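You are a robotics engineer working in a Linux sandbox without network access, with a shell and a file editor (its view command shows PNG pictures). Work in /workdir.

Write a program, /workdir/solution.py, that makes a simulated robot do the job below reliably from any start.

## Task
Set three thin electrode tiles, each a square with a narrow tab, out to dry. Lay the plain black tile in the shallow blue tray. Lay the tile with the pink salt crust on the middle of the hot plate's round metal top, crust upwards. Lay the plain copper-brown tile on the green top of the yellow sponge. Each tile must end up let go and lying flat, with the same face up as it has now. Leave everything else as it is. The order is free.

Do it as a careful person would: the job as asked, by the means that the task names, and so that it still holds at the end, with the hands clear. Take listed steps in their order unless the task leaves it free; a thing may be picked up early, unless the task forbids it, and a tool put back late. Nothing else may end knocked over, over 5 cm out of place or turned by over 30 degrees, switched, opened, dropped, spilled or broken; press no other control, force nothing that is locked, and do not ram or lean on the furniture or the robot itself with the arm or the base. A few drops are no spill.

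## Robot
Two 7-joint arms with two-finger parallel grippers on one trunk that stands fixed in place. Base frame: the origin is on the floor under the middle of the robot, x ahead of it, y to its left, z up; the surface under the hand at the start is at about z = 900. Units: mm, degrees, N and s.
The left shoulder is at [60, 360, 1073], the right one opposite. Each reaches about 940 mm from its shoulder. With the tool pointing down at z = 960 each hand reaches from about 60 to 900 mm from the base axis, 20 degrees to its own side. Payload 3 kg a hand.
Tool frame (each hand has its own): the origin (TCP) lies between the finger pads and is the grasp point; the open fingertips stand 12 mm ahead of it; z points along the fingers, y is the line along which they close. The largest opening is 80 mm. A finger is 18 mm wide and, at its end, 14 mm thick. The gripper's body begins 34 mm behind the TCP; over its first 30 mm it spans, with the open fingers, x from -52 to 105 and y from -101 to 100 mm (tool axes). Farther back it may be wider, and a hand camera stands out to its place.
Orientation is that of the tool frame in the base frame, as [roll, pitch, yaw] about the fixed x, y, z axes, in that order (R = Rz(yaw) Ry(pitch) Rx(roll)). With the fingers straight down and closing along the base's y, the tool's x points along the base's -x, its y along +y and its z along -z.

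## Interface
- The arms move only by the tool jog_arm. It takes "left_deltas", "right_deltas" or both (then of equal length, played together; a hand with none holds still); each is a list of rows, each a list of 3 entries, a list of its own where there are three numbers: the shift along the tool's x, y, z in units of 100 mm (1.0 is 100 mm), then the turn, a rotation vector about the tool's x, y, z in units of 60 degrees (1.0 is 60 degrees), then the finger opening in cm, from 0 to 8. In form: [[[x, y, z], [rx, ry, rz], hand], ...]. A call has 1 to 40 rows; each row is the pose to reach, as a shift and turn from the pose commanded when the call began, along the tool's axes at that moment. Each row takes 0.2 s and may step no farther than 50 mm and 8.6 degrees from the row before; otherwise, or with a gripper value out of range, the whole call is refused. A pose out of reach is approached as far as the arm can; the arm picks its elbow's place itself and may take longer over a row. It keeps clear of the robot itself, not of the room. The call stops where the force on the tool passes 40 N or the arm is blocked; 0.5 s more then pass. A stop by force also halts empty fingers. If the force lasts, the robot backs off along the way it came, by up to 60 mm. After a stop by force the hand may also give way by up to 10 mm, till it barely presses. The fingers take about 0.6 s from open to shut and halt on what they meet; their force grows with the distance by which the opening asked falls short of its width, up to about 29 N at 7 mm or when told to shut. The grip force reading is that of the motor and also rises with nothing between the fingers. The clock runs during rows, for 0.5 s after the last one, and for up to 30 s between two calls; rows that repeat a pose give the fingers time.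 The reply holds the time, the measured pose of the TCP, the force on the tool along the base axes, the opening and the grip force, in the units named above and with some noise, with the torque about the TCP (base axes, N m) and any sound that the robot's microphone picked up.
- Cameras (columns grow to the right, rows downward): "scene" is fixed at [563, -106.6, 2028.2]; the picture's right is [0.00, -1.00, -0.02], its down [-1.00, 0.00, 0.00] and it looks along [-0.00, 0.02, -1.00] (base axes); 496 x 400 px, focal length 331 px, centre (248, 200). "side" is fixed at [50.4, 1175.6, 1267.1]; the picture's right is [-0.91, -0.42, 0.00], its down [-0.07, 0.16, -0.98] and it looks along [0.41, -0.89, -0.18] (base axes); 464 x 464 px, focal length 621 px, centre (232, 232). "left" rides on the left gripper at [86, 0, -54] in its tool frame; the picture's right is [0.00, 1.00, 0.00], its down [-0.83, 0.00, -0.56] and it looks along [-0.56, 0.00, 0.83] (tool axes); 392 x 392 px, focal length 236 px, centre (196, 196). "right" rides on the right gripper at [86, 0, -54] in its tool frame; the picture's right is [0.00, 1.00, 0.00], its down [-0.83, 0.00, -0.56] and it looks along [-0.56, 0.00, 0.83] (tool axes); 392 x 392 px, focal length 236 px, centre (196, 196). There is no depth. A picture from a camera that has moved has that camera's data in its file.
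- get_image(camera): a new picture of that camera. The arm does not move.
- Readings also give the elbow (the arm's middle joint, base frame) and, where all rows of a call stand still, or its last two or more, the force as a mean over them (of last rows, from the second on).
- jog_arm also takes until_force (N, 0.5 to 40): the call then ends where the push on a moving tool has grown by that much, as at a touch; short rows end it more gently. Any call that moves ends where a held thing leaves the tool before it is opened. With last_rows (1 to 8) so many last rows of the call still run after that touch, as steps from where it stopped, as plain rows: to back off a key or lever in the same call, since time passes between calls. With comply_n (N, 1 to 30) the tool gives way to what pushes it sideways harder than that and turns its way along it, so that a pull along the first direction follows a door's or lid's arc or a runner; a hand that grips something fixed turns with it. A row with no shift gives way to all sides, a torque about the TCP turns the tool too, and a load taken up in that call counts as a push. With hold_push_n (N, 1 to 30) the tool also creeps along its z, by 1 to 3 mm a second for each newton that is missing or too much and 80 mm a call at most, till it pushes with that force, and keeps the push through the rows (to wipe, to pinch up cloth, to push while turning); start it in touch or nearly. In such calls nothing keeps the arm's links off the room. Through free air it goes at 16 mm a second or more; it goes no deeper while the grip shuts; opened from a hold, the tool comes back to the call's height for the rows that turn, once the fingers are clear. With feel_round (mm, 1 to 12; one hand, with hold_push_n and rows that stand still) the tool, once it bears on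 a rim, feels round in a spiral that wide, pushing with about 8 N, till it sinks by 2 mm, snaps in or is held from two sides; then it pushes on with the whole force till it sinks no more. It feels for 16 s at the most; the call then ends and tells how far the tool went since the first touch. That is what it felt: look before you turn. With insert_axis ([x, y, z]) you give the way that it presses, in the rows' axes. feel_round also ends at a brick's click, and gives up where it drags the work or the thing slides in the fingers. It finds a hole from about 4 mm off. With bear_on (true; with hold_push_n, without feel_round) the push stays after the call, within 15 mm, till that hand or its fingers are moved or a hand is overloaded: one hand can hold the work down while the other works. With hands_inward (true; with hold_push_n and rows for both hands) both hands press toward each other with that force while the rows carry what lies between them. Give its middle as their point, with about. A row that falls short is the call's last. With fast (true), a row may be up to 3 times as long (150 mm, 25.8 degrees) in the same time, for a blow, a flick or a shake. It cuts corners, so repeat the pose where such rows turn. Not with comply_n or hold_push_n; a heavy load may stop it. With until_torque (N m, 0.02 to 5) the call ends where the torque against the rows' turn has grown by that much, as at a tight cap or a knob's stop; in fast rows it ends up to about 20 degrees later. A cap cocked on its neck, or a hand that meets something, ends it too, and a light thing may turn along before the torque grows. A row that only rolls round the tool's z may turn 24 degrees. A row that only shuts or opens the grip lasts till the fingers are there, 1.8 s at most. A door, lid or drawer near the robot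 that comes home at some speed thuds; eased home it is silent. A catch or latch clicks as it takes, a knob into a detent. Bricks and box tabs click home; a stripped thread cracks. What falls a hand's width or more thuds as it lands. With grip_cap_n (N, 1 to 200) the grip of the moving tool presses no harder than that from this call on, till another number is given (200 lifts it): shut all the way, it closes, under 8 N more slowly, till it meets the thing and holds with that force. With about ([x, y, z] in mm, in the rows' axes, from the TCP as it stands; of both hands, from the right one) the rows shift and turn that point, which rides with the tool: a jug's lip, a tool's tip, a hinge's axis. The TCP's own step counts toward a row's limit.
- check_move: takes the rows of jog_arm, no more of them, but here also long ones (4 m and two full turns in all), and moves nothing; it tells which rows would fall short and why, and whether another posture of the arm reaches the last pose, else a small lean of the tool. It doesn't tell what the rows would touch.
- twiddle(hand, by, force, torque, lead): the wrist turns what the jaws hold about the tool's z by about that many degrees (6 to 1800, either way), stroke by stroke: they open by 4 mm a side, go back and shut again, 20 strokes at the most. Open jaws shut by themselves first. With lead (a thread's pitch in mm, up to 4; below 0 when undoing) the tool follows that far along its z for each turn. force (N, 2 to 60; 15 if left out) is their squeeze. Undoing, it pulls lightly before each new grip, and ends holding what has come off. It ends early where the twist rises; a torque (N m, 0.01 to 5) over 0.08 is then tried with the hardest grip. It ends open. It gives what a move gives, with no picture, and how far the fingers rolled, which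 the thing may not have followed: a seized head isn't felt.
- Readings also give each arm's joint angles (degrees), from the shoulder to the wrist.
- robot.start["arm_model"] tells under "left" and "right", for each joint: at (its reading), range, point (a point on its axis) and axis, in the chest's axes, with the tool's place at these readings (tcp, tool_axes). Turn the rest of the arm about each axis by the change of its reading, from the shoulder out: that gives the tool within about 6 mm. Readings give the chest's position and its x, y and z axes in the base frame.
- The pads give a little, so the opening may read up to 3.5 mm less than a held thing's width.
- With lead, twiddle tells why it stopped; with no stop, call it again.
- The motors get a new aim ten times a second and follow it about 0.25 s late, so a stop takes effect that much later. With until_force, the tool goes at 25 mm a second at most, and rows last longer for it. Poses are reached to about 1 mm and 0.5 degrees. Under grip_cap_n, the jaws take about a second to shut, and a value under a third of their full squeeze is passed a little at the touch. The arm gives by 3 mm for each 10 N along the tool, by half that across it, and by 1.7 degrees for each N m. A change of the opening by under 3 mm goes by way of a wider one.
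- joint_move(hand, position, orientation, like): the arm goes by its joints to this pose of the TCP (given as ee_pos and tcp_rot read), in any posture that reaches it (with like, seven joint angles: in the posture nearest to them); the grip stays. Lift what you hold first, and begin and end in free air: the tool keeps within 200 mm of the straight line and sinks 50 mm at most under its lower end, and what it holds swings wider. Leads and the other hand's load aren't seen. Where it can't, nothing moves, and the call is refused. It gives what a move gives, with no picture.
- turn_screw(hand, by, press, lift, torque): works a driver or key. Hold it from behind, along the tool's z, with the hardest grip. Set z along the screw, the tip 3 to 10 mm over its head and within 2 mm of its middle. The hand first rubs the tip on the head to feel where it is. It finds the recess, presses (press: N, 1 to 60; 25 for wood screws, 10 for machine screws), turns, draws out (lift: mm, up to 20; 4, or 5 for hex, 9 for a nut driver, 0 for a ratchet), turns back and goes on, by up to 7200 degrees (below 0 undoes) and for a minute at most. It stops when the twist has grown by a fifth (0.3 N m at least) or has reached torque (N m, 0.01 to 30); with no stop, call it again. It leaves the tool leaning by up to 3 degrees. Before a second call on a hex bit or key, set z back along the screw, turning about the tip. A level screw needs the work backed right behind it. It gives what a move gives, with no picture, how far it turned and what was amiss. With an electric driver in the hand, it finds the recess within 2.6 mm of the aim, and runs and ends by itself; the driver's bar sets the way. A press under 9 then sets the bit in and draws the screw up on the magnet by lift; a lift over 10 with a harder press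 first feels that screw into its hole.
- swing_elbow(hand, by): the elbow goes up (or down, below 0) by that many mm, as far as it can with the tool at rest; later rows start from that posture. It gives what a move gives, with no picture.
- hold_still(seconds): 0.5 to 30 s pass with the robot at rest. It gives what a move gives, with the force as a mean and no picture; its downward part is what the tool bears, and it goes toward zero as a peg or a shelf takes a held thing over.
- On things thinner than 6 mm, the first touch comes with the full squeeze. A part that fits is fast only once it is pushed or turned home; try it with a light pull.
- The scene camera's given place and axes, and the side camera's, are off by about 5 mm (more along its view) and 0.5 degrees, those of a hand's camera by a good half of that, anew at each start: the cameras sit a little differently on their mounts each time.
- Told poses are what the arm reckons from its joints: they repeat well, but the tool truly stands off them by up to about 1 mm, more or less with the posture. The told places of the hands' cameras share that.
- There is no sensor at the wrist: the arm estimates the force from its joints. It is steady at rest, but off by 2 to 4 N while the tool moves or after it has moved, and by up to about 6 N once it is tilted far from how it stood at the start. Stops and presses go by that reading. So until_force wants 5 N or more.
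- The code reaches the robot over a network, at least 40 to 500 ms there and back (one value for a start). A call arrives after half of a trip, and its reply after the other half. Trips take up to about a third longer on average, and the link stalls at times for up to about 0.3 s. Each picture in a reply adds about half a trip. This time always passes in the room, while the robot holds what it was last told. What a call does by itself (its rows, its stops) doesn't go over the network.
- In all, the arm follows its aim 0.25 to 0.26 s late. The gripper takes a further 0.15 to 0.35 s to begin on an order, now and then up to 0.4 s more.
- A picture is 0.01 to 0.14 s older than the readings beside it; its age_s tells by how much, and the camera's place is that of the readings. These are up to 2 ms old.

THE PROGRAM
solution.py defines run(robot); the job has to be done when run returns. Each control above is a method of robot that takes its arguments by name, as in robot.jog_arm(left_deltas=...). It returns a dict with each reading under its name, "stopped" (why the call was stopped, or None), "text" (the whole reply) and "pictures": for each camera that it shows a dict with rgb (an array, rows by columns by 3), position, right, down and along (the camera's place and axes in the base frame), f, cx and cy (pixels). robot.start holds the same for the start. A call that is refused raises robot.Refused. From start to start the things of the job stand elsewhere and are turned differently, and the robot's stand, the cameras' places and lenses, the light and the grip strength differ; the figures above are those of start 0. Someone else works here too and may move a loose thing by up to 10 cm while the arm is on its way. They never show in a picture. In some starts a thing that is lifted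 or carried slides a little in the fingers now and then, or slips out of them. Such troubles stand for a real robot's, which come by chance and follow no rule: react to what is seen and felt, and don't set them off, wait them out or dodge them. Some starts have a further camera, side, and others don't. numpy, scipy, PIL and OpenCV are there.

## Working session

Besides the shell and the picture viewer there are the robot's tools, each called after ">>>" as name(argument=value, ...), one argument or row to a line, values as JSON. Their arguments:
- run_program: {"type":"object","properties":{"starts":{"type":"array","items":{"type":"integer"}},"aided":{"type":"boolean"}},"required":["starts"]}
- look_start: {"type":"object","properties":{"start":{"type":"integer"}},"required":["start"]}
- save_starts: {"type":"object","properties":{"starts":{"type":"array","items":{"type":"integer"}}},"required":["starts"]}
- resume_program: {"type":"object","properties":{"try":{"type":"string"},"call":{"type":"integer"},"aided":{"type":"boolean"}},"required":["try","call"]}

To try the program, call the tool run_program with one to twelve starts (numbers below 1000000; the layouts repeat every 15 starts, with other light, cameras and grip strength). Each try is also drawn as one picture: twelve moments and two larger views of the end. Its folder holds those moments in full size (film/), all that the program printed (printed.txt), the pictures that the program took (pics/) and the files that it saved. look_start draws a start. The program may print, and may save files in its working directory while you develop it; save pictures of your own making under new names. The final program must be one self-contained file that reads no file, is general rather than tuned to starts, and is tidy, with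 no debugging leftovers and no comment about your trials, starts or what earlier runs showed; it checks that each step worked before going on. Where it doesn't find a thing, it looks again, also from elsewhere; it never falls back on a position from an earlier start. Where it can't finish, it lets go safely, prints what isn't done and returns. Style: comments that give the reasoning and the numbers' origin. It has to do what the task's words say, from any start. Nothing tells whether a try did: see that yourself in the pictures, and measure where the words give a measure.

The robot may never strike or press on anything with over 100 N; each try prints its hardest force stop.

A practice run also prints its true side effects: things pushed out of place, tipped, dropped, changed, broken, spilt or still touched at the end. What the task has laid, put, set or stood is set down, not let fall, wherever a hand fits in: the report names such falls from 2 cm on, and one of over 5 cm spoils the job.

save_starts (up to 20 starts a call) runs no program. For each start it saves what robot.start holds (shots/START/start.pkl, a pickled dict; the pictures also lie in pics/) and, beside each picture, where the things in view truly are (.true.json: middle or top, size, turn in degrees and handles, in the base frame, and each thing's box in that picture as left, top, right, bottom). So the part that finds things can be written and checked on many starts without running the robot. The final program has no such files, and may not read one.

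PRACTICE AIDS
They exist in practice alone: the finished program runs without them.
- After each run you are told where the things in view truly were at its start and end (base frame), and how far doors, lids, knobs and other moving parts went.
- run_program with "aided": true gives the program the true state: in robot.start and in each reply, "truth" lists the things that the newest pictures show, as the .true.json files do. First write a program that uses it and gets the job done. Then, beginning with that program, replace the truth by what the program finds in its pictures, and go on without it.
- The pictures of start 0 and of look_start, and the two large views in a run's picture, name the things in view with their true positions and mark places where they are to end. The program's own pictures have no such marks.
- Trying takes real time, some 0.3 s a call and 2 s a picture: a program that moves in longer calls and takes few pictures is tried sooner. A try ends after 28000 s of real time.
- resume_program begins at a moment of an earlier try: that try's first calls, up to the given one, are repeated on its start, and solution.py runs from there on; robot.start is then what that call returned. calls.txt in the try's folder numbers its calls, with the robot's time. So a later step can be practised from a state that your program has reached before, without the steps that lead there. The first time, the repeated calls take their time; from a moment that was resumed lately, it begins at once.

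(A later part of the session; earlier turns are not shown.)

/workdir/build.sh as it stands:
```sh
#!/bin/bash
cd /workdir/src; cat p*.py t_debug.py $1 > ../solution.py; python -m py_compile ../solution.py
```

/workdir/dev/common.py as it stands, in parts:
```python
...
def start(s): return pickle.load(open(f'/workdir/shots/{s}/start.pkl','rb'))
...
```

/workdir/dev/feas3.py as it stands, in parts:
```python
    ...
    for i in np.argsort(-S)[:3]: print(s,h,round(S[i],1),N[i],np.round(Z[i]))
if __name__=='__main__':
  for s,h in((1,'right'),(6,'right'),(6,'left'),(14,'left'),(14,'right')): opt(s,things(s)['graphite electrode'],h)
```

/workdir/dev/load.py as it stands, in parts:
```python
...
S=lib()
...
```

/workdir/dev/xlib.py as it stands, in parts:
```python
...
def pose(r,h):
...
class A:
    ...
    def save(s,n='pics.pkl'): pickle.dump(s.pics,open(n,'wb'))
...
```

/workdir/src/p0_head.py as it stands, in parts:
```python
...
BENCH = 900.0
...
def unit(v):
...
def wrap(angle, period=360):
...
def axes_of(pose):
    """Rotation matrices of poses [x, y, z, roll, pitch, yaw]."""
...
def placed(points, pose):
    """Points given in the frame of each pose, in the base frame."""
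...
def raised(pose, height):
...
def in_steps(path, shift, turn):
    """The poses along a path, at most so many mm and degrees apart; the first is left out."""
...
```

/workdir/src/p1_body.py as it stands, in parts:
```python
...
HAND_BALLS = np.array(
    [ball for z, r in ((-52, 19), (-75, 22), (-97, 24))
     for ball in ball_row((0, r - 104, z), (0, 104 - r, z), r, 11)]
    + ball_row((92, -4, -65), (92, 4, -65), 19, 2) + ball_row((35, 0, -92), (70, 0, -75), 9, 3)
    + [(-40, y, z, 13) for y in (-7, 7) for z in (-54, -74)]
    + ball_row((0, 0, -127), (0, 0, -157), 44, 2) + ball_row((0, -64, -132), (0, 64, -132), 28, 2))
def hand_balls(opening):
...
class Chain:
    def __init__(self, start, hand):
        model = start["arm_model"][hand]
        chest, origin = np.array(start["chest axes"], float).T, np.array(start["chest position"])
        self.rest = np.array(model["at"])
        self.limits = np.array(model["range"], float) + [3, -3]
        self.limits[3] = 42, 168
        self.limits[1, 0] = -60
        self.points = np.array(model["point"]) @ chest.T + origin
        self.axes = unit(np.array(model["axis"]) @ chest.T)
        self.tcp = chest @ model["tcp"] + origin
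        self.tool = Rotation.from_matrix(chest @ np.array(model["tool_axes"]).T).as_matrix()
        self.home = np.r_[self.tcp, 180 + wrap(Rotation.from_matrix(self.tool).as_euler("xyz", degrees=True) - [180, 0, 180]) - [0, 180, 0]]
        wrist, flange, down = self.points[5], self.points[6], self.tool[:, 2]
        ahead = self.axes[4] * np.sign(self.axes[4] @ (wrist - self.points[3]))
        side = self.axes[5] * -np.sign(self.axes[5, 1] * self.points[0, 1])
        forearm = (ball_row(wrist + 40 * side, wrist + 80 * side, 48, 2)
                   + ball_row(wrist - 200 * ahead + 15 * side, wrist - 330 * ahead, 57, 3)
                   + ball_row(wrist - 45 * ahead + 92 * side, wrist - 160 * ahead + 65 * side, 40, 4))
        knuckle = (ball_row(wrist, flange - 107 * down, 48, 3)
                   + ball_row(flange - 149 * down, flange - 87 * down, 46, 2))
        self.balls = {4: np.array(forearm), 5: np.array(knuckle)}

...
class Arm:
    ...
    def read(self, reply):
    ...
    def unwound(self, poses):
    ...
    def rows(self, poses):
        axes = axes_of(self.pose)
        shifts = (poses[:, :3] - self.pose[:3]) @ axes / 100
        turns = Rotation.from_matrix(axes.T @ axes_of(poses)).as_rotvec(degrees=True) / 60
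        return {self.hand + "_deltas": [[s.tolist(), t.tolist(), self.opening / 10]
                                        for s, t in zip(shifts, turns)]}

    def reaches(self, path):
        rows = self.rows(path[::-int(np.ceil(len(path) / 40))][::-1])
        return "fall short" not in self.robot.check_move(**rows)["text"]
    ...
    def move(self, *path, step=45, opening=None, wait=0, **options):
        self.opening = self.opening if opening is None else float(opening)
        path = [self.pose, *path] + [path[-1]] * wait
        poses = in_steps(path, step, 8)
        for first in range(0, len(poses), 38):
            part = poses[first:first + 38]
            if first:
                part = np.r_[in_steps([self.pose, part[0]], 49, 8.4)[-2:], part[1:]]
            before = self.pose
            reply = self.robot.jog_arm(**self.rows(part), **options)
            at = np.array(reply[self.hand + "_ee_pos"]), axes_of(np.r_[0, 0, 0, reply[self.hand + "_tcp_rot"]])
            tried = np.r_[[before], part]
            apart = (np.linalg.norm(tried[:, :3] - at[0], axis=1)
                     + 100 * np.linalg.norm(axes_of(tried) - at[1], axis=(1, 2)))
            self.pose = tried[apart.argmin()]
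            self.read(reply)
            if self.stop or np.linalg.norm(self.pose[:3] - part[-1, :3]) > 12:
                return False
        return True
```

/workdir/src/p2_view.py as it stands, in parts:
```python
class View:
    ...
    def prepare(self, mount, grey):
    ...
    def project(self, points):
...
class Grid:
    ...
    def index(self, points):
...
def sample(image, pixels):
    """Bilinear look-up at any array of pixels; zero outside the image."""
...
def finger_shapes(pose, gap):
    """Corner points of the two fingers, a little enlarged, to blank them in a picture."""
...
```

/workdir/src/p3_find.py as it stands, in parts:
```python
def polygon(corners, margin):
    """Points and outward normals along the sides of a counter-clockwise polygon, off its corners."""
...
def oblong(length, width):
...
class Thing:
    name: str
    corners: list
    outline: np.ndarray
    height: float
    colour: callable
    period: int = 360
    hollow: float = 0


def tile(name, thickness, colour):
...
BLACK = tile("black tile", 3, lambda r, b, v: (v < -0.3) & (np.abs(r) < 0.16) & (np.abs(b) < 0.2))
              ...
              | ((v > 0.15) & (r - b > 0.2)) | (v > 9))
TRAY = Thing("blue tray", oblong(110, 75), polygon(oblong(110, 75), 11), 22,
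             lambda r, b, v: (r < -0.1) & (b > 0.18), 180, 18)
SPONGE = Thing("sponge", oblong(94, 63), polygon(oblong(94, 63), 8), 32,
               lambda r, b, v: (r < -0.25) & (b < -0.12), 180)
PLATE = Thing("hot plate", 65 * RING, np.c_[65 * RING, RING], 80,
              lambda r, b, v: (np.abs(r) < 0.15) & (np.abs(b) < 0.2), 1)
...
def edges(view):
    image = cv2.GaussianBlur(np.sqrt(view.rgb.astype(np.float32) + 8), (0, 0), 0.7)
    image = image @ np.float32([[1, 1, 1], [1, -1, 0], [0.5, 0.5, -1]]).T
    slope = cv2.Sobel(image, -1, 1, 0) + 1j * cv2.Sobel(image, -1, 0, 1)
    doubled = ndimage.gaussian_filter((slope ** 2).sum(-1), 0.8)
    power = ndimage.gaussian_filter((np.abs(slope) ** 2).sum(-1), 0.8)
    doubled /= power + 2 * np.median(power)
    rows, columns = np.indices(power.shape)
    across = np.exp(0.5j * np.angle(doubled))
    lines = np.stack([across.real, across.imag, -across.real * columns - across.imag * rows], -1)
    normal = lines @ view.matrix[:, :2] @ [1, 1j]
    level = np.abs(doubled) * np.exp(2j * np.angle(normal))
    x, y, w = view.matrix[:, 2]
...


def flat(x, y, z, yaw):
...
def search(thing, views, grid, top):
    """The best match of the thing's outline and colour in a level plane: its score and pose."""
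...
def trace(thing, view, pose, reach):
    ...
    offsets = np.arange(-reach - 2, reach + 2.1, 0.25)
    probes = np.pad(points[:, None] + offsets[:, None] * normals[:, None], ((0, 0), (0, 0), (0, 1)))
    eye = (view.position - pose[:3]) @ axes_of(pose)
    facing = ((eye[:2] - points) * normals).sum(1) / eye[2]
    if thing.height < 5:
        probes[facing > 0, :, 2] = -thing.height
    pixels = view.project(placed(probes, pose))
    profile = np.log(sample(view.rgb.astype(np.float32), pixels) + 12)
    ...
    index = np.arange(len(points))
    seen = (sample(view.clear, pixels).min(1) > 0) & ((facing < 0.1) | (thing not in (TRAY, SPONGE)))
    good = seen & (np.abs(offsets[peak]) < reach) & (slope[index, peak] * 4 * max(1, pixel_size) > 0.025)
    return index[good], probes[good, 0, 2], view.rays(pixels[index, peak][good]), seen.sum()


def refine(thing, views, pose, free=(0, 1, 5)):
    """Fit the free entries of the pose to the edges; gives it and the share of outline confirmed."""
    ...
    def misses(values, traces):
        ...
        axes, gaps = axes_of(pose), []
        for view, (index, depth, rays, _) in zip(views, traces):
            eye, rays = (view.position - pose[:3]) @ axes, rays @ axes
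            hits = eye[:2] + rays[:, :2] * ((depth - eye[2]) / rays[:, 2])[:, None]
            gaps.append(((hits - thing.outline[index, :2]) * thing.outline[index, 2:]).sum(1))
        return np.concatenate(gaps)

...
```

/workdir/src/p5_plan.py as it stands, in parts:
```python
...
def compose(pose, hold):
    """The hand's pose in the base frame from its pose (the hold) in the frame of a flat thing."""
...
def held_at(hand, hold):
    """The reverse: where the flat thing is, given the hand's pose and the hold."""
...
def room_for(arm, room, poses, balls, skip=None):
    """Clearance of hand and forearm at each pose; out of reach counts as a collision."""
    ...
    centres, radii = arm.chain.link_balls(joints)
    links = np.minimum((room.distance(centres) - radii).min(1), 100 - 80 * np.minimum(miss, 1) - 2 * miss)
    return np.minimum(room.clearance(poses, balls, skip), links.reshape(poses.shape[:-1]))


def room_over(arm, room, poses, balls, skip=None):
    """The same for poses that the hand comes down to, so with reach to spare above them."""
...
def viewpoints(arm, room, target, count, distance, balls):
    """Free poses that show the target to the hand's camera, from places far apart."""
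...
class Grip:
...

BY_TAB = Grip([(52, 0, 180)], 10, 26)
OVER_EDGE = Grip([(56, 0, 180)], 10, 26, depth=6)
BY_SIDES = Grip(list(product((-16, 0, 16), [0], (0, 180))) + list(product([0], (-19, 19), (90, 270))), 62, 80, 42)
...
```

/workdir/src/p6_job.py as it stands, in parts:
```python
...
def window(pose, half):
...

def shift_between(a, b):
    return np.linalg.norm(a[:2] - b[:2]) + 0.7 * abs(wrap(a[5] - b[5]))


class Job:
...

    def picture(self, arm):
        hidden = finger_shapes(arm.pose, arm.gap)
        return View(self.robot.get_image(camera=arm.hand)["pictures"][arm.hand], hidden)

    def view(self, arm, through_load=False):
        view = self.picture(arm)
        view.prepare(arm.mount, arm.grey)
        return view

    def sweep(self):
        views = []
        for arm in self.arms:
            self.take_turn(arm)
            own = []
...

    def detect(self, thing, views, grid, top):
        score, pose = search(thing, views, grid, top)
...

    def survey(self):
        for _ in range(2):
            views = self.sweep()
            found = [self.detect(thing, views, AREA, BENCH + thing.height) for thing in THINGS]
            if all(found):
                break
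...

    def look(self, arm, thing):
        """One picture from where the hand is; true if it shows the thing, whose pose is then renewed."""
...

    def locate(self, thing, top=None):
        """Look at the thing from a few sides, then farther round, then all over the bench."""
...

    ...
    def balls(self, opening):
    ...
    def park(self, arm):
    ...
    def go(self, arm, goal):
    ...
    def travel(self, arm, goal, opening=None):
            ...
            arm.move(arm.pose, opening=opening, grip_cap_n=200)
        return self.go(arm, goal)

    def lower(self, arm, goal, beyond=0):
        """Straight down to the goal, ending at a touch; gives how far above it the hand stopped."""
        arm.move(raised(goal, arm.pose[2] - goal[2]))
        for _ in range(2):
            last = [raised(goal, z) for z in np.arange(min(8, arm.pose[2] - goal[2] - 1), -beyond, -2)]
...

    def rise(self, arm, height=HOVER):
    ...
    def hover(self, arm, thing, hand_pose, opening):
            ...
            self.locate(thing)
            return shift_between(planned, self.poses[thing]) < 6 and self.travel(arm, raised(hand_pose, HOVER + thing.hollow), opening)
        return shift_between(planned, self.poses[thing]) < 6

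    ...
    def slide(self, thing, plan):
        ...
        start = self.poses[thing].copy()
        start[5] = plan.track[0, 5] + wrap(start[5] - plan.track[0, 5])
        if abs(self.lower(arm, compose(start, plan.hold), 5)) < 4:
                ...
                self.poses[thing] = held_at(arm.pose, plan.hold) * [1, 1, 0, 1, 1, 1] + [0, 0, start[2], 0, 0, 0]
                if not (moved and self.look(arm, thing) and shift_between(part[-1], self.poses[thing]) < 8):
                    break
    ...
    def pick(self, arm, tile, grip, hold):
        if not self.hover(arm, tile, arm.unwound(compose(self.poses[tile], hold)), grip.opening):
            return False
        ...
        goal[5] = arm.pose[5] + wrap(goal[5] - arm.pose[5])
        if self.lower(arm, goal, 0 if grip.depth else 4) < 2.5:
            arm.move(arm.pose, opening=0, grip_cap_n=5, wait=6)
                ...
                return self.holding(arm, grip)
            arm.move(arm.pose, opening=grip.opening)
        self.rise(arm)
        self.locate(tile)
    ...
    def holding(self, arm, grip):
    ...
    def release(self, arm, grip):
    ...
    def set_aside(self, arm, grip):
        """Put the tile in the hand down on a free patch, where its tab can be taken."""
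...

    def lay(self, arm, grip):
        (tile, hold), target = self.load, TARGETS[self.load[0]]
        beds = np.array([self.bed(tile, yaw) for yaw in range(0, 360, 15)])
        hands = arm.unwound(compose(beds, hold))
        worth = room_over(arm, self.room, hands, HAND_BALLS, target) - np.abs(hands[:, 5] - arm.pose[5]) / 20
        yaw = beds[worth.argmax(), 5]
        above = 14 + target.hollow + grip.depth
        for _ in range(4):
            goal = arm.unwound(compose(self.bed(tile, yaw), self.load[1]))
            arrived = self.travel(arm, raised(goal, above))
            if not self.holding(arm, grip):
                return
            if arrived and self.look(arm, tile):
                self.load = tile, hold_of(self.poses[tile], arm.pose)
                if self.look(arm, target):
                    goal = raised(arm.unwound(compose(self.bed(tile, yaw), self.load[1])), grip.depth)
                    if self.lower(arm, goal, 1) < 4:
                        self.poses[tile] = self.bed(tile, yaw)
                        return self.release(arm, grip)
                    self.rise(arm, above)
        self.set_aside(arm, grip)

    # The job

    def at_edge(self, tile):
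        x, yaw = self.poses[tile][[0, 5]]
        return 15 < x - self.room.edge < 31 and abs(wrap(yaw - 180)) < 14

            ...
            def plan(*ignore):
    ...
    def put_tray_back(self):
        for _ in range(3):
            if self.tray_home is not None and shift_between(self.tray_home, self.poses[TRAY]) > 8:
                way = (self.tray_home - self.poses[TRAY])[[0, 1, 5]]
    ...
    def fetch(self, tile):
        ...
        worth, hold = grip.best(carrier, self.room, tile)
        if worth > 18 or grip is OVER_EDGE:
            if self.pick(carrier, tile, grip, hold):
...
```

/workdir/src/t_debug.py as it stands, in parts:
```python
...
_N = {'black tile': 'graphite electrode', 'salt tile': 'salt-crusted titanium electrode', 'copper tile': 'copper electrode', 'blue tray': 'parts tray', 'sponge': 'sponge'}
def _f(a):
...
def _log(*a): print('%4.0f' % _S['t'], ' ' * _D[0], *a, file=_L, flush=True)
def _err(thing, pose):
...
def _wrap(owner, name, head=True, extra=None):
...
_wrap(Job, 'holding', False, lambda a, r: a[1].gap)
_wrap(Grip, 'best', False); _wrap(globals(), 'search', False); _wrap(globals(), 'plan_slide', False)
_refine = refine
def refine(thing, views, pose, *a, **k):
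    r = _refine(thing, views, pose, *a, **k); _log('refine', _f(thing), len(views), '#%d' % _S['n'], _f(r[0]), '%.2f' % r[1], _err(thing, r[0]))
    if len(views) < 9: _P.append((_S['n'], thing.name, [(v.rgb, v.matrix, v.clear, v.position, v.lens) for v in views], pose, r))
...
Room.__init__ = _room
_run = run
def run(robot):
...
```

```bash
cd /workdir/runs; for s in 17 20 23; do echo == $s; grep -n "fetch black" -A9 014_start$s/log.txt | cut -c1-130 | head -10; grep -E "CHECK|STOP|JOINT|False|Error" 014_start$s/log.txt | cut -c1-150 | head -8; done; grep -n "fetch salt" -A52 014_start23/log.txt | cut -c5-140 | grep -v " go "
```

```text
== 17
470: 907  fetch black
471- 907   best grip10/0 l black = (-150.96,[52 0 9 180 0 180]) 
472- 907   best grip62/0 l black = (24.66,[-8 0 10 180 -4 180]) 
473- 907   best grip62/0 r black = (24.31,[7 -0 10 180 -8 0]) 
474- 907   pick l black grip62/0 [-8 0 10 180 -4 180]
475- 910     CHECK left hand would fall short: row 27 (row 27: joint 7 at its end (1 is at the shoulder); short by 17.0 mm and 99.
476- 910     CHECK left hand would fall short: row 27 (row 27: joint 7 at its end (1 is at the shoulder); short by 18.0 mm and 99.
477- 910     CHECK left hand would fall short: row 27 (row 27: joint 7 at its end (1 is at the shoulder); short by 23.0 mm and 100
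478- 910     CHECK left hand would fall short: row 27 (row 27: joint 7 at its end (1 is at the shoulder); short by 18.0 mm and 99.
479- 910     CHECK left hand would fall short: row 27 (row 27: joint 7 at its end (1 is at the shoulder); short by 30.0 mm and 100
 441      CHECK right hand would fall short: row 18, 19, 20, 21, 22, 23, 24 (row 18: joint 2, 7 at its end (1 is at the shoulder); short by 1.0 mm and
 441      CHECK right hand would fall short: row 18, 19, 20, 21, 22, 23, 24 (row 18: joint 2, 7 at its end (1 is at the shoulder); short by 1.0 mm and
 441      CHECK right hand would fall short: row 18, 19, 20, 21, 22, 23, 24 (row 18: joint 2, 7 at its end (1 is at the shoulder); short by 0.0 mm and
 441      CHECK right hand would fall short: row 18, 19, 20, 21, 22, 23, 24 (row 18: the arm would meet the robot's body; short by 1.0 mm and 96.0 deg
 441      CHECK right hand would fall short: row 18, 19, 20, 21, 22, 23, 24 (row 18: joint 7 at its end (1 is at the shoulder); short by 1.0 mm and 86
 441      CHECK right hand would fall short: row 18, 19, 20, 21, 22, 23, 24 (row 18: joint 7 at its end (1 is at the shoulder); short by 1.0 mm and 88
 441     go r [328 -105 943 180 0 384] = False q4 160
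 586     CHECK right hand would fall short: row 18, 19, 20, 21, 22, 23 (row 18: joint 7 at its end (1 is at the shoulder); short by 1.0 mm and 104.0 d
== 20
536: 849  fetch black
537- 849   best grip10/0 l black = (-254.63,[52 0 9 180 -0 180]) 
538- 849   best grip62/0 l black = (2.68,[-0 17 12 180 -29 270]) 
539- 849   best grip62/0 r black = (22.44,[-0 -23 11 180 -20 270]) 
540- 849   pick r black grip62/0 [-0 -23 11 180 -20 270]
541- 859    go l [330 520 1150 180 0 180] = True q4 145
542- 860    JOINT left [-11. -47. -15. 147. -11.  80. -19.] [-11.4, -47.1, -14.5, 146.7, -10.9, 79.9, -19.2]
543- 862     CHECK right hand would fall short: row 33, 34, 35, 36 (row 33: joint 7 at its end (1 is at the shoulder); short by 4.
544- 862     CHECK right hand would fall short: row 33, 34, 35, 36 (row 33: joint 7 at its end (1 is at the shoulder); short by 4.
545- 862     CHECK right hand would fall short: row 33, 34, 35, 36 (row 33: joint 7 at its end (1 is at the shoulder); short by 3.
 205      CHECK right hand would fall short: row 18, 19, 20 (row 18: joint 2, 7 at its end (1 is at the shoulder); short by 1.0 mm and 40.0 degrees; a
 205      CHECK right hand would fall short: row 18, 19, 20 (row 18: joint 2, 7 at its end (1 is at the shoulder); short by 1.0 mm and 40.0 degrees; a
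 205      CHECK right hand would fall short: row 18, 19, 20 (row 18: joint 2, 7 at its end (1 is at the shoulder); short by 3.0 mm and 37.0 degrees; a
 205      CHECK right hand would fall short: row 18, 19, 20 (row 18: joint 2, 7 at its end (1 is at the shoulder); short by 1.0 mm and 39.0 degrees; a
 205      CHECK right hand would fall short: row 18, 19, 20 (row 18: joint 2, 7 at its end (1 is at the shoulder); short by 2.0 mm and 34.0 degrees; a
 205      CHECK right hand would fall short: row 18, 19, 20 (row 18: joint 2, 7 at its end (1 is at the shoulder); short by 2.0 mm and 41.0 degrees; a
 205     go r [496 -287 943 180 0 109] = False q4 138
 205      CHECK right hand would fall short: row 19 (row 19: joint 2, 7 at its end (1 is at the shoulder); short by 1.0 mm and 39.0 degrees; another p
== 23
263: 447  fetch black
264- 447   best grip10/0 l black = (19.31,[52 0 9 180 -0 180]) 
265- 447   pick l black grip10/0 [52 0 9 180 -0 180]
266- 454    go r [330 -520 1150 180 0 180] = True q4 146
267- 454     CHECK left hand would fall short: row 35, 36, 37 (row 35: joint 7 at its end (1 is at the shoulder); short by 6.0 mm 
268- 454     CHECK left hand would fall short: row 35, 36, 37 (row 35: joint 7 at its end (1 is at the shoulder); short by 4.0 mm 
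269- 454     CHECK left hand would fall short: row 35, 36, 37 (row 35: joint 7 at its end (1 is at the shoulder); short by 4.0 mm 
270- 454     CHECK left hand would fall short: row 35, 36, 37 (row 35: joint 7 at its end (1 is at the shoulder); short by 3.0 mm 
271- 454     CHECK left hand would fall short: row 35, 36, 37 (row 35: joint 7 at its end (1 is at the shoulder); short by 2.0 mm 
272- 454     CHECK left hand would fall short: row 35, 36, 37 (row 35: joint 7 at its end (1 is at the shoulder); short by 5.0 mm 
 153     CHECK right hand would fall short: row 18 (row 18: joint 2, 7 at its end (1 is at the shoulder); short by 2.0 mm and 60.0 degrees; another po
 153     CHECK right hand would fall short: row 18 (row 18: joint 2, 7 at its end (1 is at the shoulder); short by 3.0 mm and 60.0 degrees; another po
 153     CHECK right hand would fall short: row 18 (row 18: joint 2, 7 at its end (1 is at the shoulder); short by 3.0 mm and 60.0 degrees; another po
 153     CHECK right hand would fall short: row 18 (row 18: joint 2, 7 at its end (1 is at the shoulder); short by 4.0 mm and 60.0 degrees; another po
 153     CHECK right hand would fall short: row 18 (row 18: joint 2, 7 at its end (1 is at the shoulder); short by 3.0 mm and 60.0 degrees; another po
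 153     CHECK right hand would fall short: row 18 (row 18: joint 2, 7 at its end (1 is at the shoulder); short by 4.0 mm and 60.0 degrees; another po
 153    go r [222 -74 936 180 0 366] = False q4 161
 153   = False 
 153  fetch salt
 153   bring_to_edge salt l
 153    plan_slide l salt () = slide(l 6 to [278 57 901 0 0 178] hold [-0 0 12 180 0 -109]) 
 153    plan_slide r salt () = slide(r 6 to [278 25 901 0 0 178] hold [-0 -0 12 180 0 -46]) 
 153    plan_slide l salt (blue) = slide(l 20 to [278 42 901 0 0 177] hold [-0 0 12 180 0 -105]) 
 153    plan_slide r salt (blue) = slide(r 20 to [278 39 901 0 0 176] hold [-0 -0 12 180 0 -51]) 
 153    clear_way salt arr
 153     plan_slide l blue = slide(l 27 to [440 -54 922 0 0 4] hold [0 0 -6 180 0 149]) 
 153     slide blue slide(l 27 to [440 -54 922 0 0 4] hold [0 0 -6 180 0 149])
 190      refine blue 1 #46 [452 4 922 0 0 4] 0.00 err 24.4 -50.2 2.7 z911.0
 190      locate blue
 200       search blue 922.00 = (0.79041696,[426 52 922 0 0 4]) 
 200       refine blue 2 #48 [427 54 922 0 0 1] 0.99 err -1.4 -0.4 0.1 z911.0
 200    plan_slide l salt () = slide(l 8 to [278 -183 901 0 0 179] hold [-0 -0 12 180 0 -57]) 
 200    plan_slide r salt () = slide(r 6 to [278 73 901 0 0 178] hold [-0 -0 12 180 0 -45]) 
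 200    plan_slide l salt (blue) = slide(l 20 to [278 72 901 0 0 182] hold [-0 -0 12 180 0 -87]) 
 200    plan_slide r salt (blue) = slide(r 20 to [278 48 901 0 0 177] hold [-0 -0 12 180 0 -49]) 
 200    clear_way salt arr
 200     plan_slide l blue = slide(l 27 to [426 -48 922 0 0 1] hold [0 0 -6 180 0 127]) 
 200     slide blue slide(l 27 to [426 -48 922 0 0 1] hold [0 0 -6 180 0 127])
 223      refine blue 1 #49 [426 56 922 0 0 1] 0.97 err -1.5 1.7 0.1 z911.0
 228      lower l [426 56 916 180 0 128] 5 = -0.10 touch
 230      refine blue 1 #50 [429 29 922 0 0 2] 0.97 err -1.4 3.2 -0.0 z911.0
 232      refine blue 1 #51 [426 -45 922 0 0 1] 0.97 err -1.6 2.9 0.5 z911.0
 234      refine blue 1 #52 [426 -46 922 0 0 1] 1.00 err -2.3 2.0 0.1 z911.0
 234    plan_slide l salt () = slide(l 20 to [278 61 901 0 0 176] hold [-0 -0 12 180 0 -76]) 
 234    plan_slide r salt () = slide(r 20 to [278 54 901 0 0 180] hold [-0 -0 12 180 0 -51]) 
 234    slide salt slide(l 20 to [278 61 901 0 0 176] hold [-0 -0 12 180 0 -76])
 243     refine salt 1 #53 [593 35 901 0 0 172] 0.90 err -1.8 0.1 0.2 z900.0
 247     lower l [593 35 913 180 0 96] 5 = 0.20 touch
 249     refine salt 1 #54 [511 47 901 0 0 173] 0.67 err -18.5 2.6 -0.2 z900.0
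 251     refine salt 1 #55 [434 57 901 0 0 173] 0.53 err -28.2 3.3 0.4 z900.0
 253     refine salt 1 #56 [435 57 901 0 0 174] 0.69 err -26.8 2.9 1.4 z900.0
 253    plan_slide l salt () = slide(l 26 to [278 57 901 0 0 176] hold [-0 -0 12 180 0 -44]) 
 253    plan_slide r salt () = slide(r 26 to [278 56 901 0 0 176] hold [0 0 12 180 0 116]) 
 253    slide salt slide(l 26 to [278 57 901 0 0 176] hold [-0 -0 12 180 0 -44])
 261     refine salt 1 #57 [433 57 901 0 0 173] 0.54 err -28.1 3.1 0.2 z900.0
 261     locate salt
 270      search salt 901.00 = (0.58836,[459 53 901 0 0 172]) 
 270      refine salt 2 #59 [459 54 901 0 0 173] 0.80 err -2.0 0.0 0.2 z900.0
 270    plan_slide l salt () = slide(l 26 to [278 54 901 0 0 176] hold [-0 -0 12 180 0 -65]) 
 270    plan_slide r salt () = slide(r 26 to [278 54 901 0 0 176] hold [0 -0 12 180 0 74]) 
 270    slide salt slide(l 26 to [278 54 901 0 0 176] hold [-0 -0 12 180 0 -65])

 367  fetch salt
 367   bring_to_edge salt l
 367    plan_slide l salt () = slide(l 18 to [278 32 901 0 0 178] hold [-0 -0 12 180 0 -76]) 
 367    plan_slide r salt () = slide(r 18 to [278 33 901 0 0 178] hold [0 0 12 180 0 121]) 
 367    slide salt slide(l 18 to [278 32 901 0 0 178] hold [-0 -0 12 180 0 -76])
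 377     refine salt 1 #76 [360 33 901 0 0 178] 0.90 err -1.8 -0.3 0.6 z900.0
 381     lower l [360 33 913 180 0 101] 5 = 0.10 touch
 383     refine salt 1 #77 [314 30 901 0 0 176] 0.63 err -5.0 -1.5 -1.7 z900.0
 385     refine salt 1 #78 [282 33 901 0 0 179] 0.81 err -8.5 0.6 0.6 z900.0
 386     refine salt 1 #79 [282 33 901 0 0 179] 0.86 err -8.8 -0.1 0.7 z900.0
 386    best grip10/6 l salt = (25.00,[56 0 5 180 -0 180]) 
 386   best grip10/6 l salt = (25.00,[56 0 5 180 -0 180]) 
 386   pick l salt grip10/6 [56 0 5 180 -0 180]
 394    refine salt 1 #80 [285 33 901 0 0 178] 0.76 err -5.9 -0.7 0.3 z900.0
 397    lower l [229 34 906 180 0 -2] 0 = -0.30 None
 403    holding l grip10/6 = True 8.8
 403   = True 
 403   lay l grip10/6
 410    holding l grip10/6 = True 8.8
 410    refine salt 1 #81 [675 353 999 0 0 180] 0.67 err 31.6 1.3 -0.4 z997.0
 410    refine hot 1 #82 [631 349 980 0 0 -720] 0.89 
 413    lower l [548 347 992 180 0 0] 1 = 0.90 None
 413    release l grip10/6
 416  put_tray_back 
 416   plan_slide r blue [27 50 3] [27 50 3] = slide(r 27 to [452 4 922 0 0 4] hold [-0 0 -6 180 0 182]) 
 416   slide blue slide(r 27 to [452 4 922 0 0 4] hold [-0 0 -6 180 0 182])
 430    JOINT left [ -7. -48. -18. 147. -13.  80. -17.] [-7.3, -48.1, -17.6, 146.7, -13.0, 80.2, -17.1]
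 436    refine blue 1 #83 [425 -48 922 0 0 1] 0.96 err -2.9 0.3 -0.0 z911.0
 441    lower r [425 -48 916 180 0 183] 5 = -0.20 touch
 443    refine blue 1 #84 [434 -25 922 0 0 1] 0.68 err -4.6 1.6 -0.7 z911.0
 445    refine blue 1 #85 [451 1 922 0 0 2] 0.68 err -5.2 -2.5 -1.6 z911.0
 447    refine blue 1 #86 [452 3 922 0 0 3] 0.80 err -2.7 -0.1 -0.6 z911.0
 447  fetch black
 447   best grip10/0 l black = (19.31,[52 0 9 180 -0 180]) 
 447   pick l black grip10/0 [52 0 9 180 -0 180]
 454     CHECK left hand would fall short: row 35, 36, 37 (row 35: joint 7 at its end (1 is at the shoulder); short by 6.0 mm and 59.0 d
 454     CHECK left hand would fall short: row 35, 36, 37 (row 35: joint 7 at its end (1 is at the shoulder); short by 4.0 mm and 65.0 d
 454     CHECK left hand would fall short: row 35, 36, 37 (row 35: joint 7 at its end (1 is at the shoulder); short by 4.0 mm and 65.0 d
 454     CHECK left hand would fall short: row 35, 36, 37 (row 35: joint 7 at its end (1 is at the shoulder); short by 3.0 mm and 64.0 d
 454     CHECK left hand would fall short: row 35, 36, 37 (row 35: joint 7 at its end (1 is at the shoulder); short by 2.0 mm and 73.0 d
 454     CHECK left hand would fall short: row 35, 36, 37 (row 35: joint 7 at its end (1 is at the shoulder); short by 5.0 mm and 65.0 d
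 454   = False 
 454  fetch black
 454   best grip10/0 l black = (19.31,[52 0 9 180 -0 180]) 
 454   pick l black grip10/0 [52 0 9 180 -0 180]
 454     CHECK left hand would fall short: row 35, 36, 37 (row 35: joint 7 at its end (1 is at the shoulder); short by 4.0 mm and 65.0 d
```

```bash
cd /workdir/dev; cat > looks.py <<'E'
from load import *
TH={t.name:t for t in S.THINGS}
def mk(rgb,matrix,clear,position,lens,grey=None):
    v=S.View.__new__(S.View); v.rgb,v.matrix,v.clear,v.position,v.lens=rgb,matrix,clear,position,lens
    v.grey=grey; v.edges=S.edges(v); return v
def draw(v,th,pose,col=(0,255,0),k=1):
    im=cv2.resize(v.rgb,None,fx=k,fy=k).copy(); im[cv2.resize(v.clear,None,fx=k,fy=k)==0]//=2
    P=(v.project(S.placed(th.outline*[1,1,0,0],pose))+.5)*k-.5
    for p in P: cv2.circle(im,tuple(np.round(p).astype(int)),1,col,-1)
    return im
if __name__=='__main__':
    L=pickle.load(open(f'/workdir/runs/{sys.argv[1]}/looks.pkl','rb')); ims=[]
    for n in map(int,sys.argv[2:]):
        for m,name,vs,p0,(p,sh) in L:
            if m==n:
                im=draw(mk(*vs[-1]),TH[name],p); cv2.putText(im,'%d %.2f'%(n,sh),(4,16),0,.5,(255,255,0)); ims.append(im); break
    while len(ims)%4: ims.append(ims[0]*0)
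    save(np.vstack([np.hstack(ims[i:i+4]) for i in range(0,len(ims),4)]))
E
python looks.py 014_start23 53 54 79 80 49 51 85 82
```

```text
(no output)
```

View /tmp/a.png

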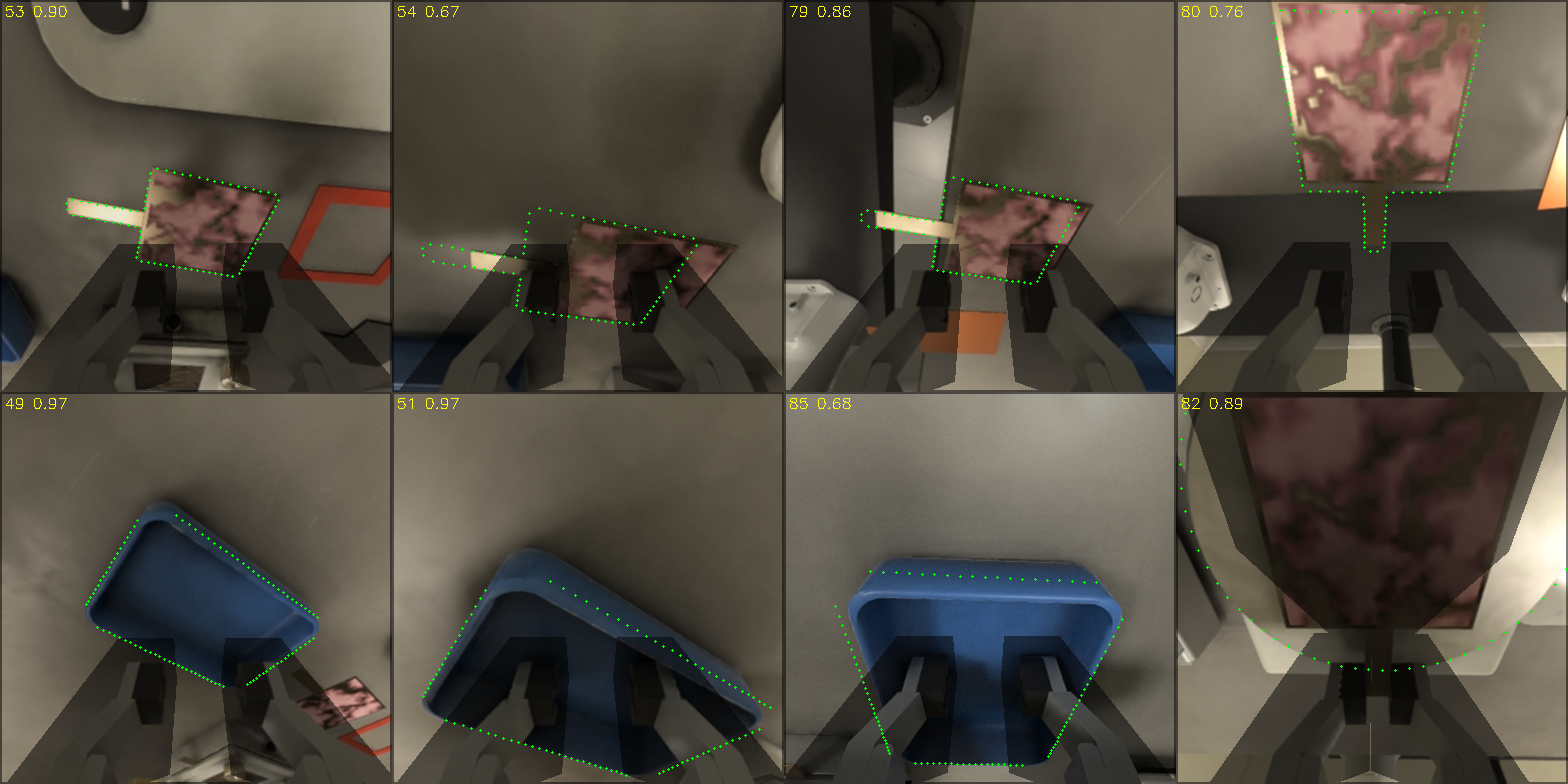

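```bash
cd /workdir/src; python - <<'E'
s=open('p3_find.py').read()
s=s.replace("""    image = cv2.GaussianBlur(np.sqrt(view.rgb.astype(np.float32) + 8), (0, 0), 0.7)
""","""    zoom = np.clip(250 / (view.position[2] - BENCH), 1, 3.5)
    image = cv2.GaussianBlur(np.sqrt(view.rgb.astype(np.float32) + 8), (0, 0), 0.7 * zoom)
""").replace("sum(-1), 0.8)","sum(-1), 0.8 * zoom)")
s=s.replace("    hollow: float = 0\n","    hollow: float = 0\n    taper: float = 0\n").replace("180, 18)","180, 18, 4)")
s=s.replace("""    probes = np.pad(points[:, None] + offsets[:, None] * normals[:, None], ((0, 0), (0, 0), (0, 1)))
    eye = (view.position - pose[:3]) @ axes_of(pose)
    facing = ((eye[:2] - points) * normals).sum(1) / eye[2]
    if thing.height < 5:
        probes[facing > 0, :, 2] = -thing.height
""","""    eye = (view.position - pose[:3]) @ axes_of(pose)
    foot = (((eye[:2] - points) * normals).sum(1) / eye[2] > thing.taper / thing.height) & (thing is not PLATE)
    marks = np.c_[points - thing.taper * foot[:, None] * normals, -thing.height * foot]
    probes = marks[:, None] + offsets[:, None] * np.pad(normals, ((0, 0), (0, 1)))[:, None]
""").replace("(sample(view.clear, pixels).min(1) > 0) & ((facing < 0.1) | (thing not in (TRAY, SPONGE)))","sample(view.clear, pixels).min(1) > 0")
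s=s.replace("return index[good], probes[good, 0, 2], view.rays","return marks[good], normals[good], view.rays")
s=s.replace("for view, (index, depth, rays, _) in","for view, (marks, normals, rays, _) in").replace("((depth - eye[2])","((marks[:, 2] - eye[2])").replace("((hits - thing.outline[index, :2]) * thing.outline[index, 2:])","((hits - marks[:, :2]) * normals)")
open('p3_find.py','w').write(s)
E
cd ../dev; cat >> looks.py <<'E'
def recorded(run):
    import re
    L=pickle.load(open(f'/workdir/runs/{run}/looks.pkl','rb')); W=pickle.load(open(f'/workdir/runs/{run}/views.pkl','rb'))
    lines=[l for l in open(f'/workdir/runs/{run}/log.txt') if re.search(r' refine \w+ [1-8] #',l)]
    for (n,name,vs,p0,(p,sh)),l in zip(L,lines):
        m=re.search(r'err (\S+) (\S+) (\S+) z(\S+)',l); th=TH[name]
        true=p-[float(m[1]),float(m[2]),0,0,0,float(m[3])] if m else None
        grey=lambda v:min(W,key=lambda w:abs(w[1][0,0]-v[4][0,0]))[7]
        yield n,th,[mk(*v,grey(v)) for v in vs],p0,p,sh,true,float(m[4]) if m else 0
def survey_views(run):
    return [mk(rgb,mat,np.unpackbits(cl).reshape(rgb.shape[:2]),pos,lens,grey) for rgb,lens,told,pos,axes,mat,cl,grey in pickle.load(open(f'/workdir/runs/{run}/views.pkl','rb'))]
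E
cat > d12.py <<'E'
from looks import *
for run in sys.argv[1:]:
    out={}
    for n,th,V,p0,p,sh,true,z in recorded(run):
        if true is None or len(V)>1 or (th.height<5 and z>903) or th is S.SPONGE: continue
        sc,q=S.search(th,V,S.window(p0,130),p0[2]); 
        if q is None: out.setdefault(th.name,[]).append('#%d none'%n); continue
        q,share=S.refine(th,V,q); e=q-true
        out.setdefault(th.name,[]).append('%.2f/%.2f/%.1f'%(sc,share,np.hypot(*e[:2])))
    for k,v in out.items(): print(run,k,' '.join(v[:24]))
E
python d12.py 014_start23 014_start17 > /tmp/o1 & python d12.py 014_start20 > /tmp/o2; wait; cat /tmp/o1 /tmp/o2
cat > d13.py <<'E'
from looks import *
import dataclasses
V=[v for n,th,W,p0,p,sh,true,z in recorded('014_start23') if th is S.TRAY and n in (48,49,50,51,52,83,84,85,86) for v in W[-1:] for _ in [setattr(v,'p',true)]]
T=S.TRAY
for top in (20,21,22):
  for L,W in ((110,75),(108,73),(107,72),(106,71)):
    r=[]
    for tp in (2,4,6):
        T.outline=S.polygon(S.oblong(L,W),11); T.height=top; T.taper=tp
        R=[S.refine(T,[v],v.p*[1,1,0,1,1,1]+[0,0,900+top,0,0,0]) for v in V]
        r.append('%.2f/%.1f'%(np.mean([x[1] for x in R]),np.mean([np.hypot(*(x[0]-v.p)[:2]) for x,v in zip(R,V)])))
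    print(top,L,W,r)
E
python d13.py
```

```text
014_start23 copper tile 0.60/1.00/0.5 0.31/0.84/0.4 0.31/0.86/0.2 0.25/0.91/0.6 0.49/0.97/0.4
014_start23 blue tray 0.57/1.00/2.5 0.53/0.94/2.8 0.26/0.95/2.4 0.26/0.95/2.2 0.49/1.00/3.5 0.54/0.98/2.2 0.19/0.62/1.3 0.21/0.62/2.5 0.52/0.82/1.6
014_start23 salt tile 0.51/0.90/1.8 0.14/0.81/2.5 0.07/0.60/2.5 0.29/0.78/2.0 0.30/0.88/2.2 0.49/0.86/2.1 0.16/0.79/1.7 0.06/0.72/2.5 0.22/0.69/0.8 0.36/0.68/3.3 0.13/0.67/1.0 0.33/0.71/3.9 0.39/0.73/1.9 0.13/0.70/6.4 0.11/0.69/6.8 0.35/0.76/3.7 0.47/0.76/1.0 0.51/0.90/1.9 0.18/0.88/2.4 0.16/0.84/1.4 0.41/0.77/2.5 0.39/0.77/5.7
014_start17 copper tile 0.63/1.00/0.4 0.29/1.00/0.8 0.30/0.95/1.0 0.28/1.00/0.3 0.53/1.00/0.6 0.62/1.00/0.6 0.56/1.00/0.7 0.34/1.00/0.8 0.32/0.96/0.8 0.28/1.00/0.9 0.52/1.00/1.0 0.55/1.00/0.7 0.25/0.88/1.1 0.25/0.83/1.1 0.52/1.00/0.8 0.63/1.00/1.1 0.54/1.00/1.4 0.25/0.97/0.2 0.31/1.00/0.7 0.29/1.00/0.5 0.55/0.91/0.4 0.44/1.00/0.3 0.22/1.00/0.3 0.23/1.00/0.7
014_start17 salt tile 0.50/0.79/1.2 0.18/0.49/4.0 0.18/0.76/0.4 0.52/0.82/1.4 0.47/0.89/2.1 0.19/0.85/1.6 0.09/0.84/1.4 0.32/0.83/1.9 0.41/0.78/1.2 0.16/0.70/3.1 0.18/1.00/1.7 0.37/0.67/1.3 0.54/0.85/1.4 0.48/0.80/1.9 0.16/0.79/2.8 0.40/0.81/1.2 0.58/0.94/1.1 0.18/0.97/1.8 0.15/0.95/1.9 0.42/0.88/1.6 0.39/0.84/0.8 0.14/0.59/2.4 0.14/0.67/11.7 0.38/0.89/1.0
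014_start20 copper tile 0.54/1.00/0.9 0.25/0.94/0.9 0.24/1.00/0.9 0.48/1.00/1.3 0.62/1.00/1.0 0.44/1.00/0.8 0.23/1.00/0.3 0.20/1.00/0.8 0.42/0.98/0.5 0.60/1.00/0.8 0.60/0.97/0.6 0.36/0.95/1.3 0.32/0.93/0.4 0.56/0.95/0.1 0.60/1.00/0.0 0.55/1.00/0.4 0.33/0.98/1.3 0.35/1.00/1.5 0.55/1.00/1.0
014_start20 salt tile 0.52/0.95/2.9 0.14/0.69/1.6 0.07/0.58/1.4 0.09/0.80/4.4 0.26/0.87/2.7 0.15/0.87/1.1 0.40/0.98/1.9 0.18/0.59/3.6 0.18/0.67/2.5 0.36/0.77/1.5 0.49/0.78/1.2 0.48/0.95/0.9 0.18/0.79/2.3 0.17/0.94/2.7 0.42/0.84/2.7 0.36/0.85/2.6 0.13/0.58/5.2 0.13/0.63/11.3 0.32/0.95/1.7 0.52/0.86/0.8 0.43/0.91/0.7 0.15/0.70/3.0 0.39/0.80/2.2 0.56/0.94/1.7
20 110 75 ['0.98/1.1', '0.82/1.9', '0.83/3.7']
20 108 73 ['0.71/1.8', '0.75/3.1', '0.73/2.9']
20 107 72 ['0.73/2.0', '0.77/3.4', '0.79/3.5']
20 106 71 ['0.74/2.6', '0.75/3.9', '0.71/4.1']
21 110 75 ['0.90/1.2', '0.95/2.1', '0.83/3.7']
21 108 73 ['0.93/1.7', '0.83/3.0', '0.72/3.4']
21 107 72 ['0.80/2.0', '0.74/3.3', '0.69/3.1']
21 106 71 ['0.76/2.3', '0.72/3.6', '0.75/2.8']
22 110 75 ['0.82/1.5', '0.89/2.3', '0.86/3.8']
22 108 73 ['0.95/1.6', '0.92/3.0', '0.87/4.8']
22 107 72 ['0.88/1.8', '0.83/3.4', '0.78/3.7']
22 106 71 ['0.85/2.3', '0.80/3.8', '0.75/3.1']
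```

```bash
cd /workdir/src; python - <<'E'
s=open('p3_find.py').read()
s=s.replace("180, 18, 4)","180, 17, 2)").replace("polygon(oblong(110, 75), 11), 22","polygon(oblong(109.4, 74.4), 11), 21")
open('p3_find.py','w').write(s)
s=open('p1_body.py').read()
s=s.replace("        self.limits[3] = 42, 168\n        self.limits[1, 0] = -60\n","        self.limits[3, 0], self.limits[1, 0] = 34, -65\n")
s=s.replace("""        turns = Rotation.from_matrix(axes.T @ axes_of(poses)).as_rotvec(degrees=True) / 60
        return {self.hand + "_deltas": [[s.tolist(), t.tolist(), self.opening / 10]
""","""        turns = Rotation.from_matrix(axes.T @ axes_of(poses)).as_rotvec(degrees=True)
        for i in range(1, len(turns)):
            if np.linalg.norm(turns[i] - turns[i - 1]) > 180:
                turns[i] -= 360 * unit(turns[i])
        return {self.hand + "_deltas": [[s.tolist(), (t / 60).tolist(), self.opening / 10]
""")
s=s.replace("""        for first in range(0, len(poses), 38):
            part = poses[first:first + 38]
            if first:
                part = np.r_[in_steps([self.pose, part[0]], 49, 8.4)[-2:], part[1:]]
""","""        for part in np.array_split(poses, int(np.ceil(len(poses) / 36))):
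            part = np.r_[in_steps([self.pose, part[0]], 49, 8.4), part[1:]]
""")
open('p1_body.py','w').write(s)
s=open('p5_plan.py').read()
s=s.replace("""    links = np.minimum((room.distance(centres) - radii).min(1), 100 - 80 * np.minimum(miss, 1) - 2 * miss)
""","""    travel_left = np.abs(joints[..., None] - arm.chain.limits).min((1, 2))
    links = np.minimum((room.distance(centres) - radii).min(1), 4 * travel_left + 3 - 2 * miss)
""")
s=s.replace("BY_TAB = Grip([(52, 0, 180)], 10, 26)","BY_TAB = Grip([(52, 0, 0)], 10, 24)").replace("OVER_EDGE = Grip([(56, 0, 180)], 10, 26, depth=6)","OVER_EDGE = Grip([(56, 0, 0)], 10, 28, depth=6)")
open('p5_plan.py','w').write(s)
s=open('p6_job.py').read()
a=s.index("    def picture"); b=s.index("    def sweep")
s=s[:a]+'''    def picture(self, arm):
        hidden = finger_shapes(arm.pose, arm.gap)
        if self.load:
            tile, hold = self.load
            hidden.append(placed(np.pad(oblong(70, 70), ((0, 0), (0, 1))), held_at(arm.pose, hold)))
        return View(self.robot.get_image(camera=arm.hand)["pictures"][arm.hand], hidden)

    def view(self, arm):
        view = self.picture(arm)
        view.prepare(arm.mount, arm.grey)
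        return view

'''+s[b:]
a=s.index("    def detect"); b=s.index("    def survey")
s=s[:a]+'''    def detect(self, thing, views, grid, top, least=0.3):
        score, pose = search(thing, views, grid, top)
        if score < least:
            return False
        pose, share = refine(thing, views, pose)
        if share > 0.5:
            self.poses[thing] = pose
        return share > 0.5

'''+s[b:]
a=s.index("    def look"); b=s.index("    def locate")
s=s[:a]+'''    def look(self, arm, thing, least=0.2):
        """One picture from where the hand is; true if it shows the thing, whose pose is then renewed."""
        return self.detect(thing, [self.view(arm)], window(self.poses[thing], 130), self.poses[thing][2], least)

'''+s[b:]
s=s.replace("self.look(arm, thing) and shift_between(part[-1], self.poses[thing]) < 8","self.look(arm, thing, 0.05) and shift_between(part[-1], self.poses[thing], thing.period) < 15")
s=s.replace("def shift_between(a, b):","def shift_between(a, b, period=360):").replace("abs(wrap(a[5] - b[5]))","abs(wrap(a[5] - b[5], period))")
s=s.replace("shift_between(planned, self.poses[thing])","shift_between(planned, self.poses[thing], thing.period)").replace("shift_between(self.tray_home, self.poses[TRAY])","shift_between(self.tray_home, self.poses[TRAY], 180)")
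s=s.replace("wrap(start[5] - plan.track[0, 5])","wrap(start[5] - plan.track[0, 5], thing.period)")
s=s.replace("""        return self.go(arm, goal)

""","""        if self.go(arm, goal):
            return True
        if not self.load:
            self.park(arm)
        return self.go(arm, goal)

""")
s=s.replace("arm.unwound(compose(self.poses[tile], hold)), grip.opening)","arm.unwound(compose(self.poses[tile], hold)), 80)")
s=s.replace("""        if self.lower(arm, goal, 0 if grip.depth else 4) < 2.5:""","""        arm.move(arm.pose, opening=grip.opening)
        if self.lower(arm, goal, 0 if grip.depth else 4) < 2.5:""")
a=s.index("    def lay"); b=s.index("    # The job")
s=s[:a]+'''    def lay(self, arm, grip):
        (tile, hold), target = self.load, TARGETS[self.load[0]]
        hold = raised(hold, grip.depth)
        above = 14 + target.hollow
        for distance in (50, 50, 110, 0, 160):
            beds = np.array([self.bed(tile, yaw) for yaw in range(0, 360, 15)])
            hands = arm.unwound(compose(beds, hold))
            lookouts = raised(hands + compose(beds * [0, 0, 0, 0, 0, 1], flat(-distance, 0, 0, 0)) * [1, 1, 0, 0, 0, 0], above)
            worth = np.minimum(room_over(arm, self.room, hands, HAND_BALLS, target),
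                               2 * room_for(arm, self.room, lookouts, self.balls(10)))
            best = np.argmax(worth - np.abs(hands[:, 5] - arm.pose[5]) / 20)
            planned = self.poses[target]
            arrived = self.travel(arm, lookouts[best])
            if not self.holding(arm, grip):
                return
            if arrived and self.look(arm, target) and shift_between(planned, self.poses[target], target.period) < 8:
                bed = self.bed(tile, beds[best, 5])
                goal = compose(bed, hold)
                goal[5] = arm.pose[5] + wrap(goal[5] - arm.pose[5])
                if self.lower(arm, goal, 1) < 4:
                    self.poses[tile] = bed
                    return self.release(arm, grip)
                self.rise(arm, above)
        self.set_aside(arm, grip)
        self.locate(target)

'''+s[b:]
s=s.replace("""        arm.move(raised(goal, arm.pose[2] - goal[2]))
""","""        for _ in range(2):
            if shift_between(arm.pose, goal) > 0.5:
                arm.move(raised(goal, arm.pose[2] - goal[2]), step=20, wait=1)
""")
s=s.replace("if worth > 18 or grip","if worth > 15 or grip")
open('p6_job.py','w').write(s)
s=open('t_debug.py').read()
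s=s.replace("_wrap(Grip, 'best', False); _wrap(globals(), 'search', False); _wrap(globals(), 'plan_slide', False)","""_wrap(Grip, 'best', False); _wrap(globals(), 'plan_slide', False)
_search = search
def search(*a):
    r = _search(*a); _S['score'] = r[0]
    if r[0] < .3: _log('search', _f(a[0]), len(a[1]), '#%d' % _S['n'], '%.2f' % r[0])
    return r""")
s=s.replace("'%.2f' % r[1], _err(thing, r[0]))","'%.2f/%.2f' % (_S['score'], r[1]), _err(thing, r[0]))")
s=s.replace("_run = run","""_pic = Job.picture
def _picture(self, arm):
    v = _pic(self, arm); _A[_S['n']] = cv2.imencode('.jpg', v.rgb[..., ::-1])[1] if self.room else None
    if self.load: _log('inhand', _err(self.load[0], held_at(arm.pose, self.load[1])), 'exp z%.1f' % (held_at(arm.pose, self.load[1])[2] - self.load[0].height / 2), 'tilt', _S['truth'].get(_N[self.load[0].name], {}).get('tilt'))
    return v
Job.picture = _picture; _A = {}
_run = run""")
open('t_debug.py','w').write(s)
E
sed -i 's/Job.picture = _picture; _A = {}/Job.picture = _picture/; s/_A\[_S\[.n.\]\] = cv2.imencode.*$/pass/' t_debug.py
cat > t_black.py <<'E'


TARGETS = {BLACK: TRAY}
_release = Job.release
def _rel(self, arm, grip):
    _release(self, arm, grip)
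    if grip is BY_TAB:
        for p in viewpoints(arm, self.room, self.poses[TRAY], 4, 130, hand_balls(80)):
            self.travel(arm, p, 80); self.look(arm, TRAY); self.look(arm, BLACK)
        _log(_S['truth']['graphite electrode'], _S['truth']['parts tray'])
Job.release = _rel
E
../build.sh t_black.py
```

```text
(no output)
```

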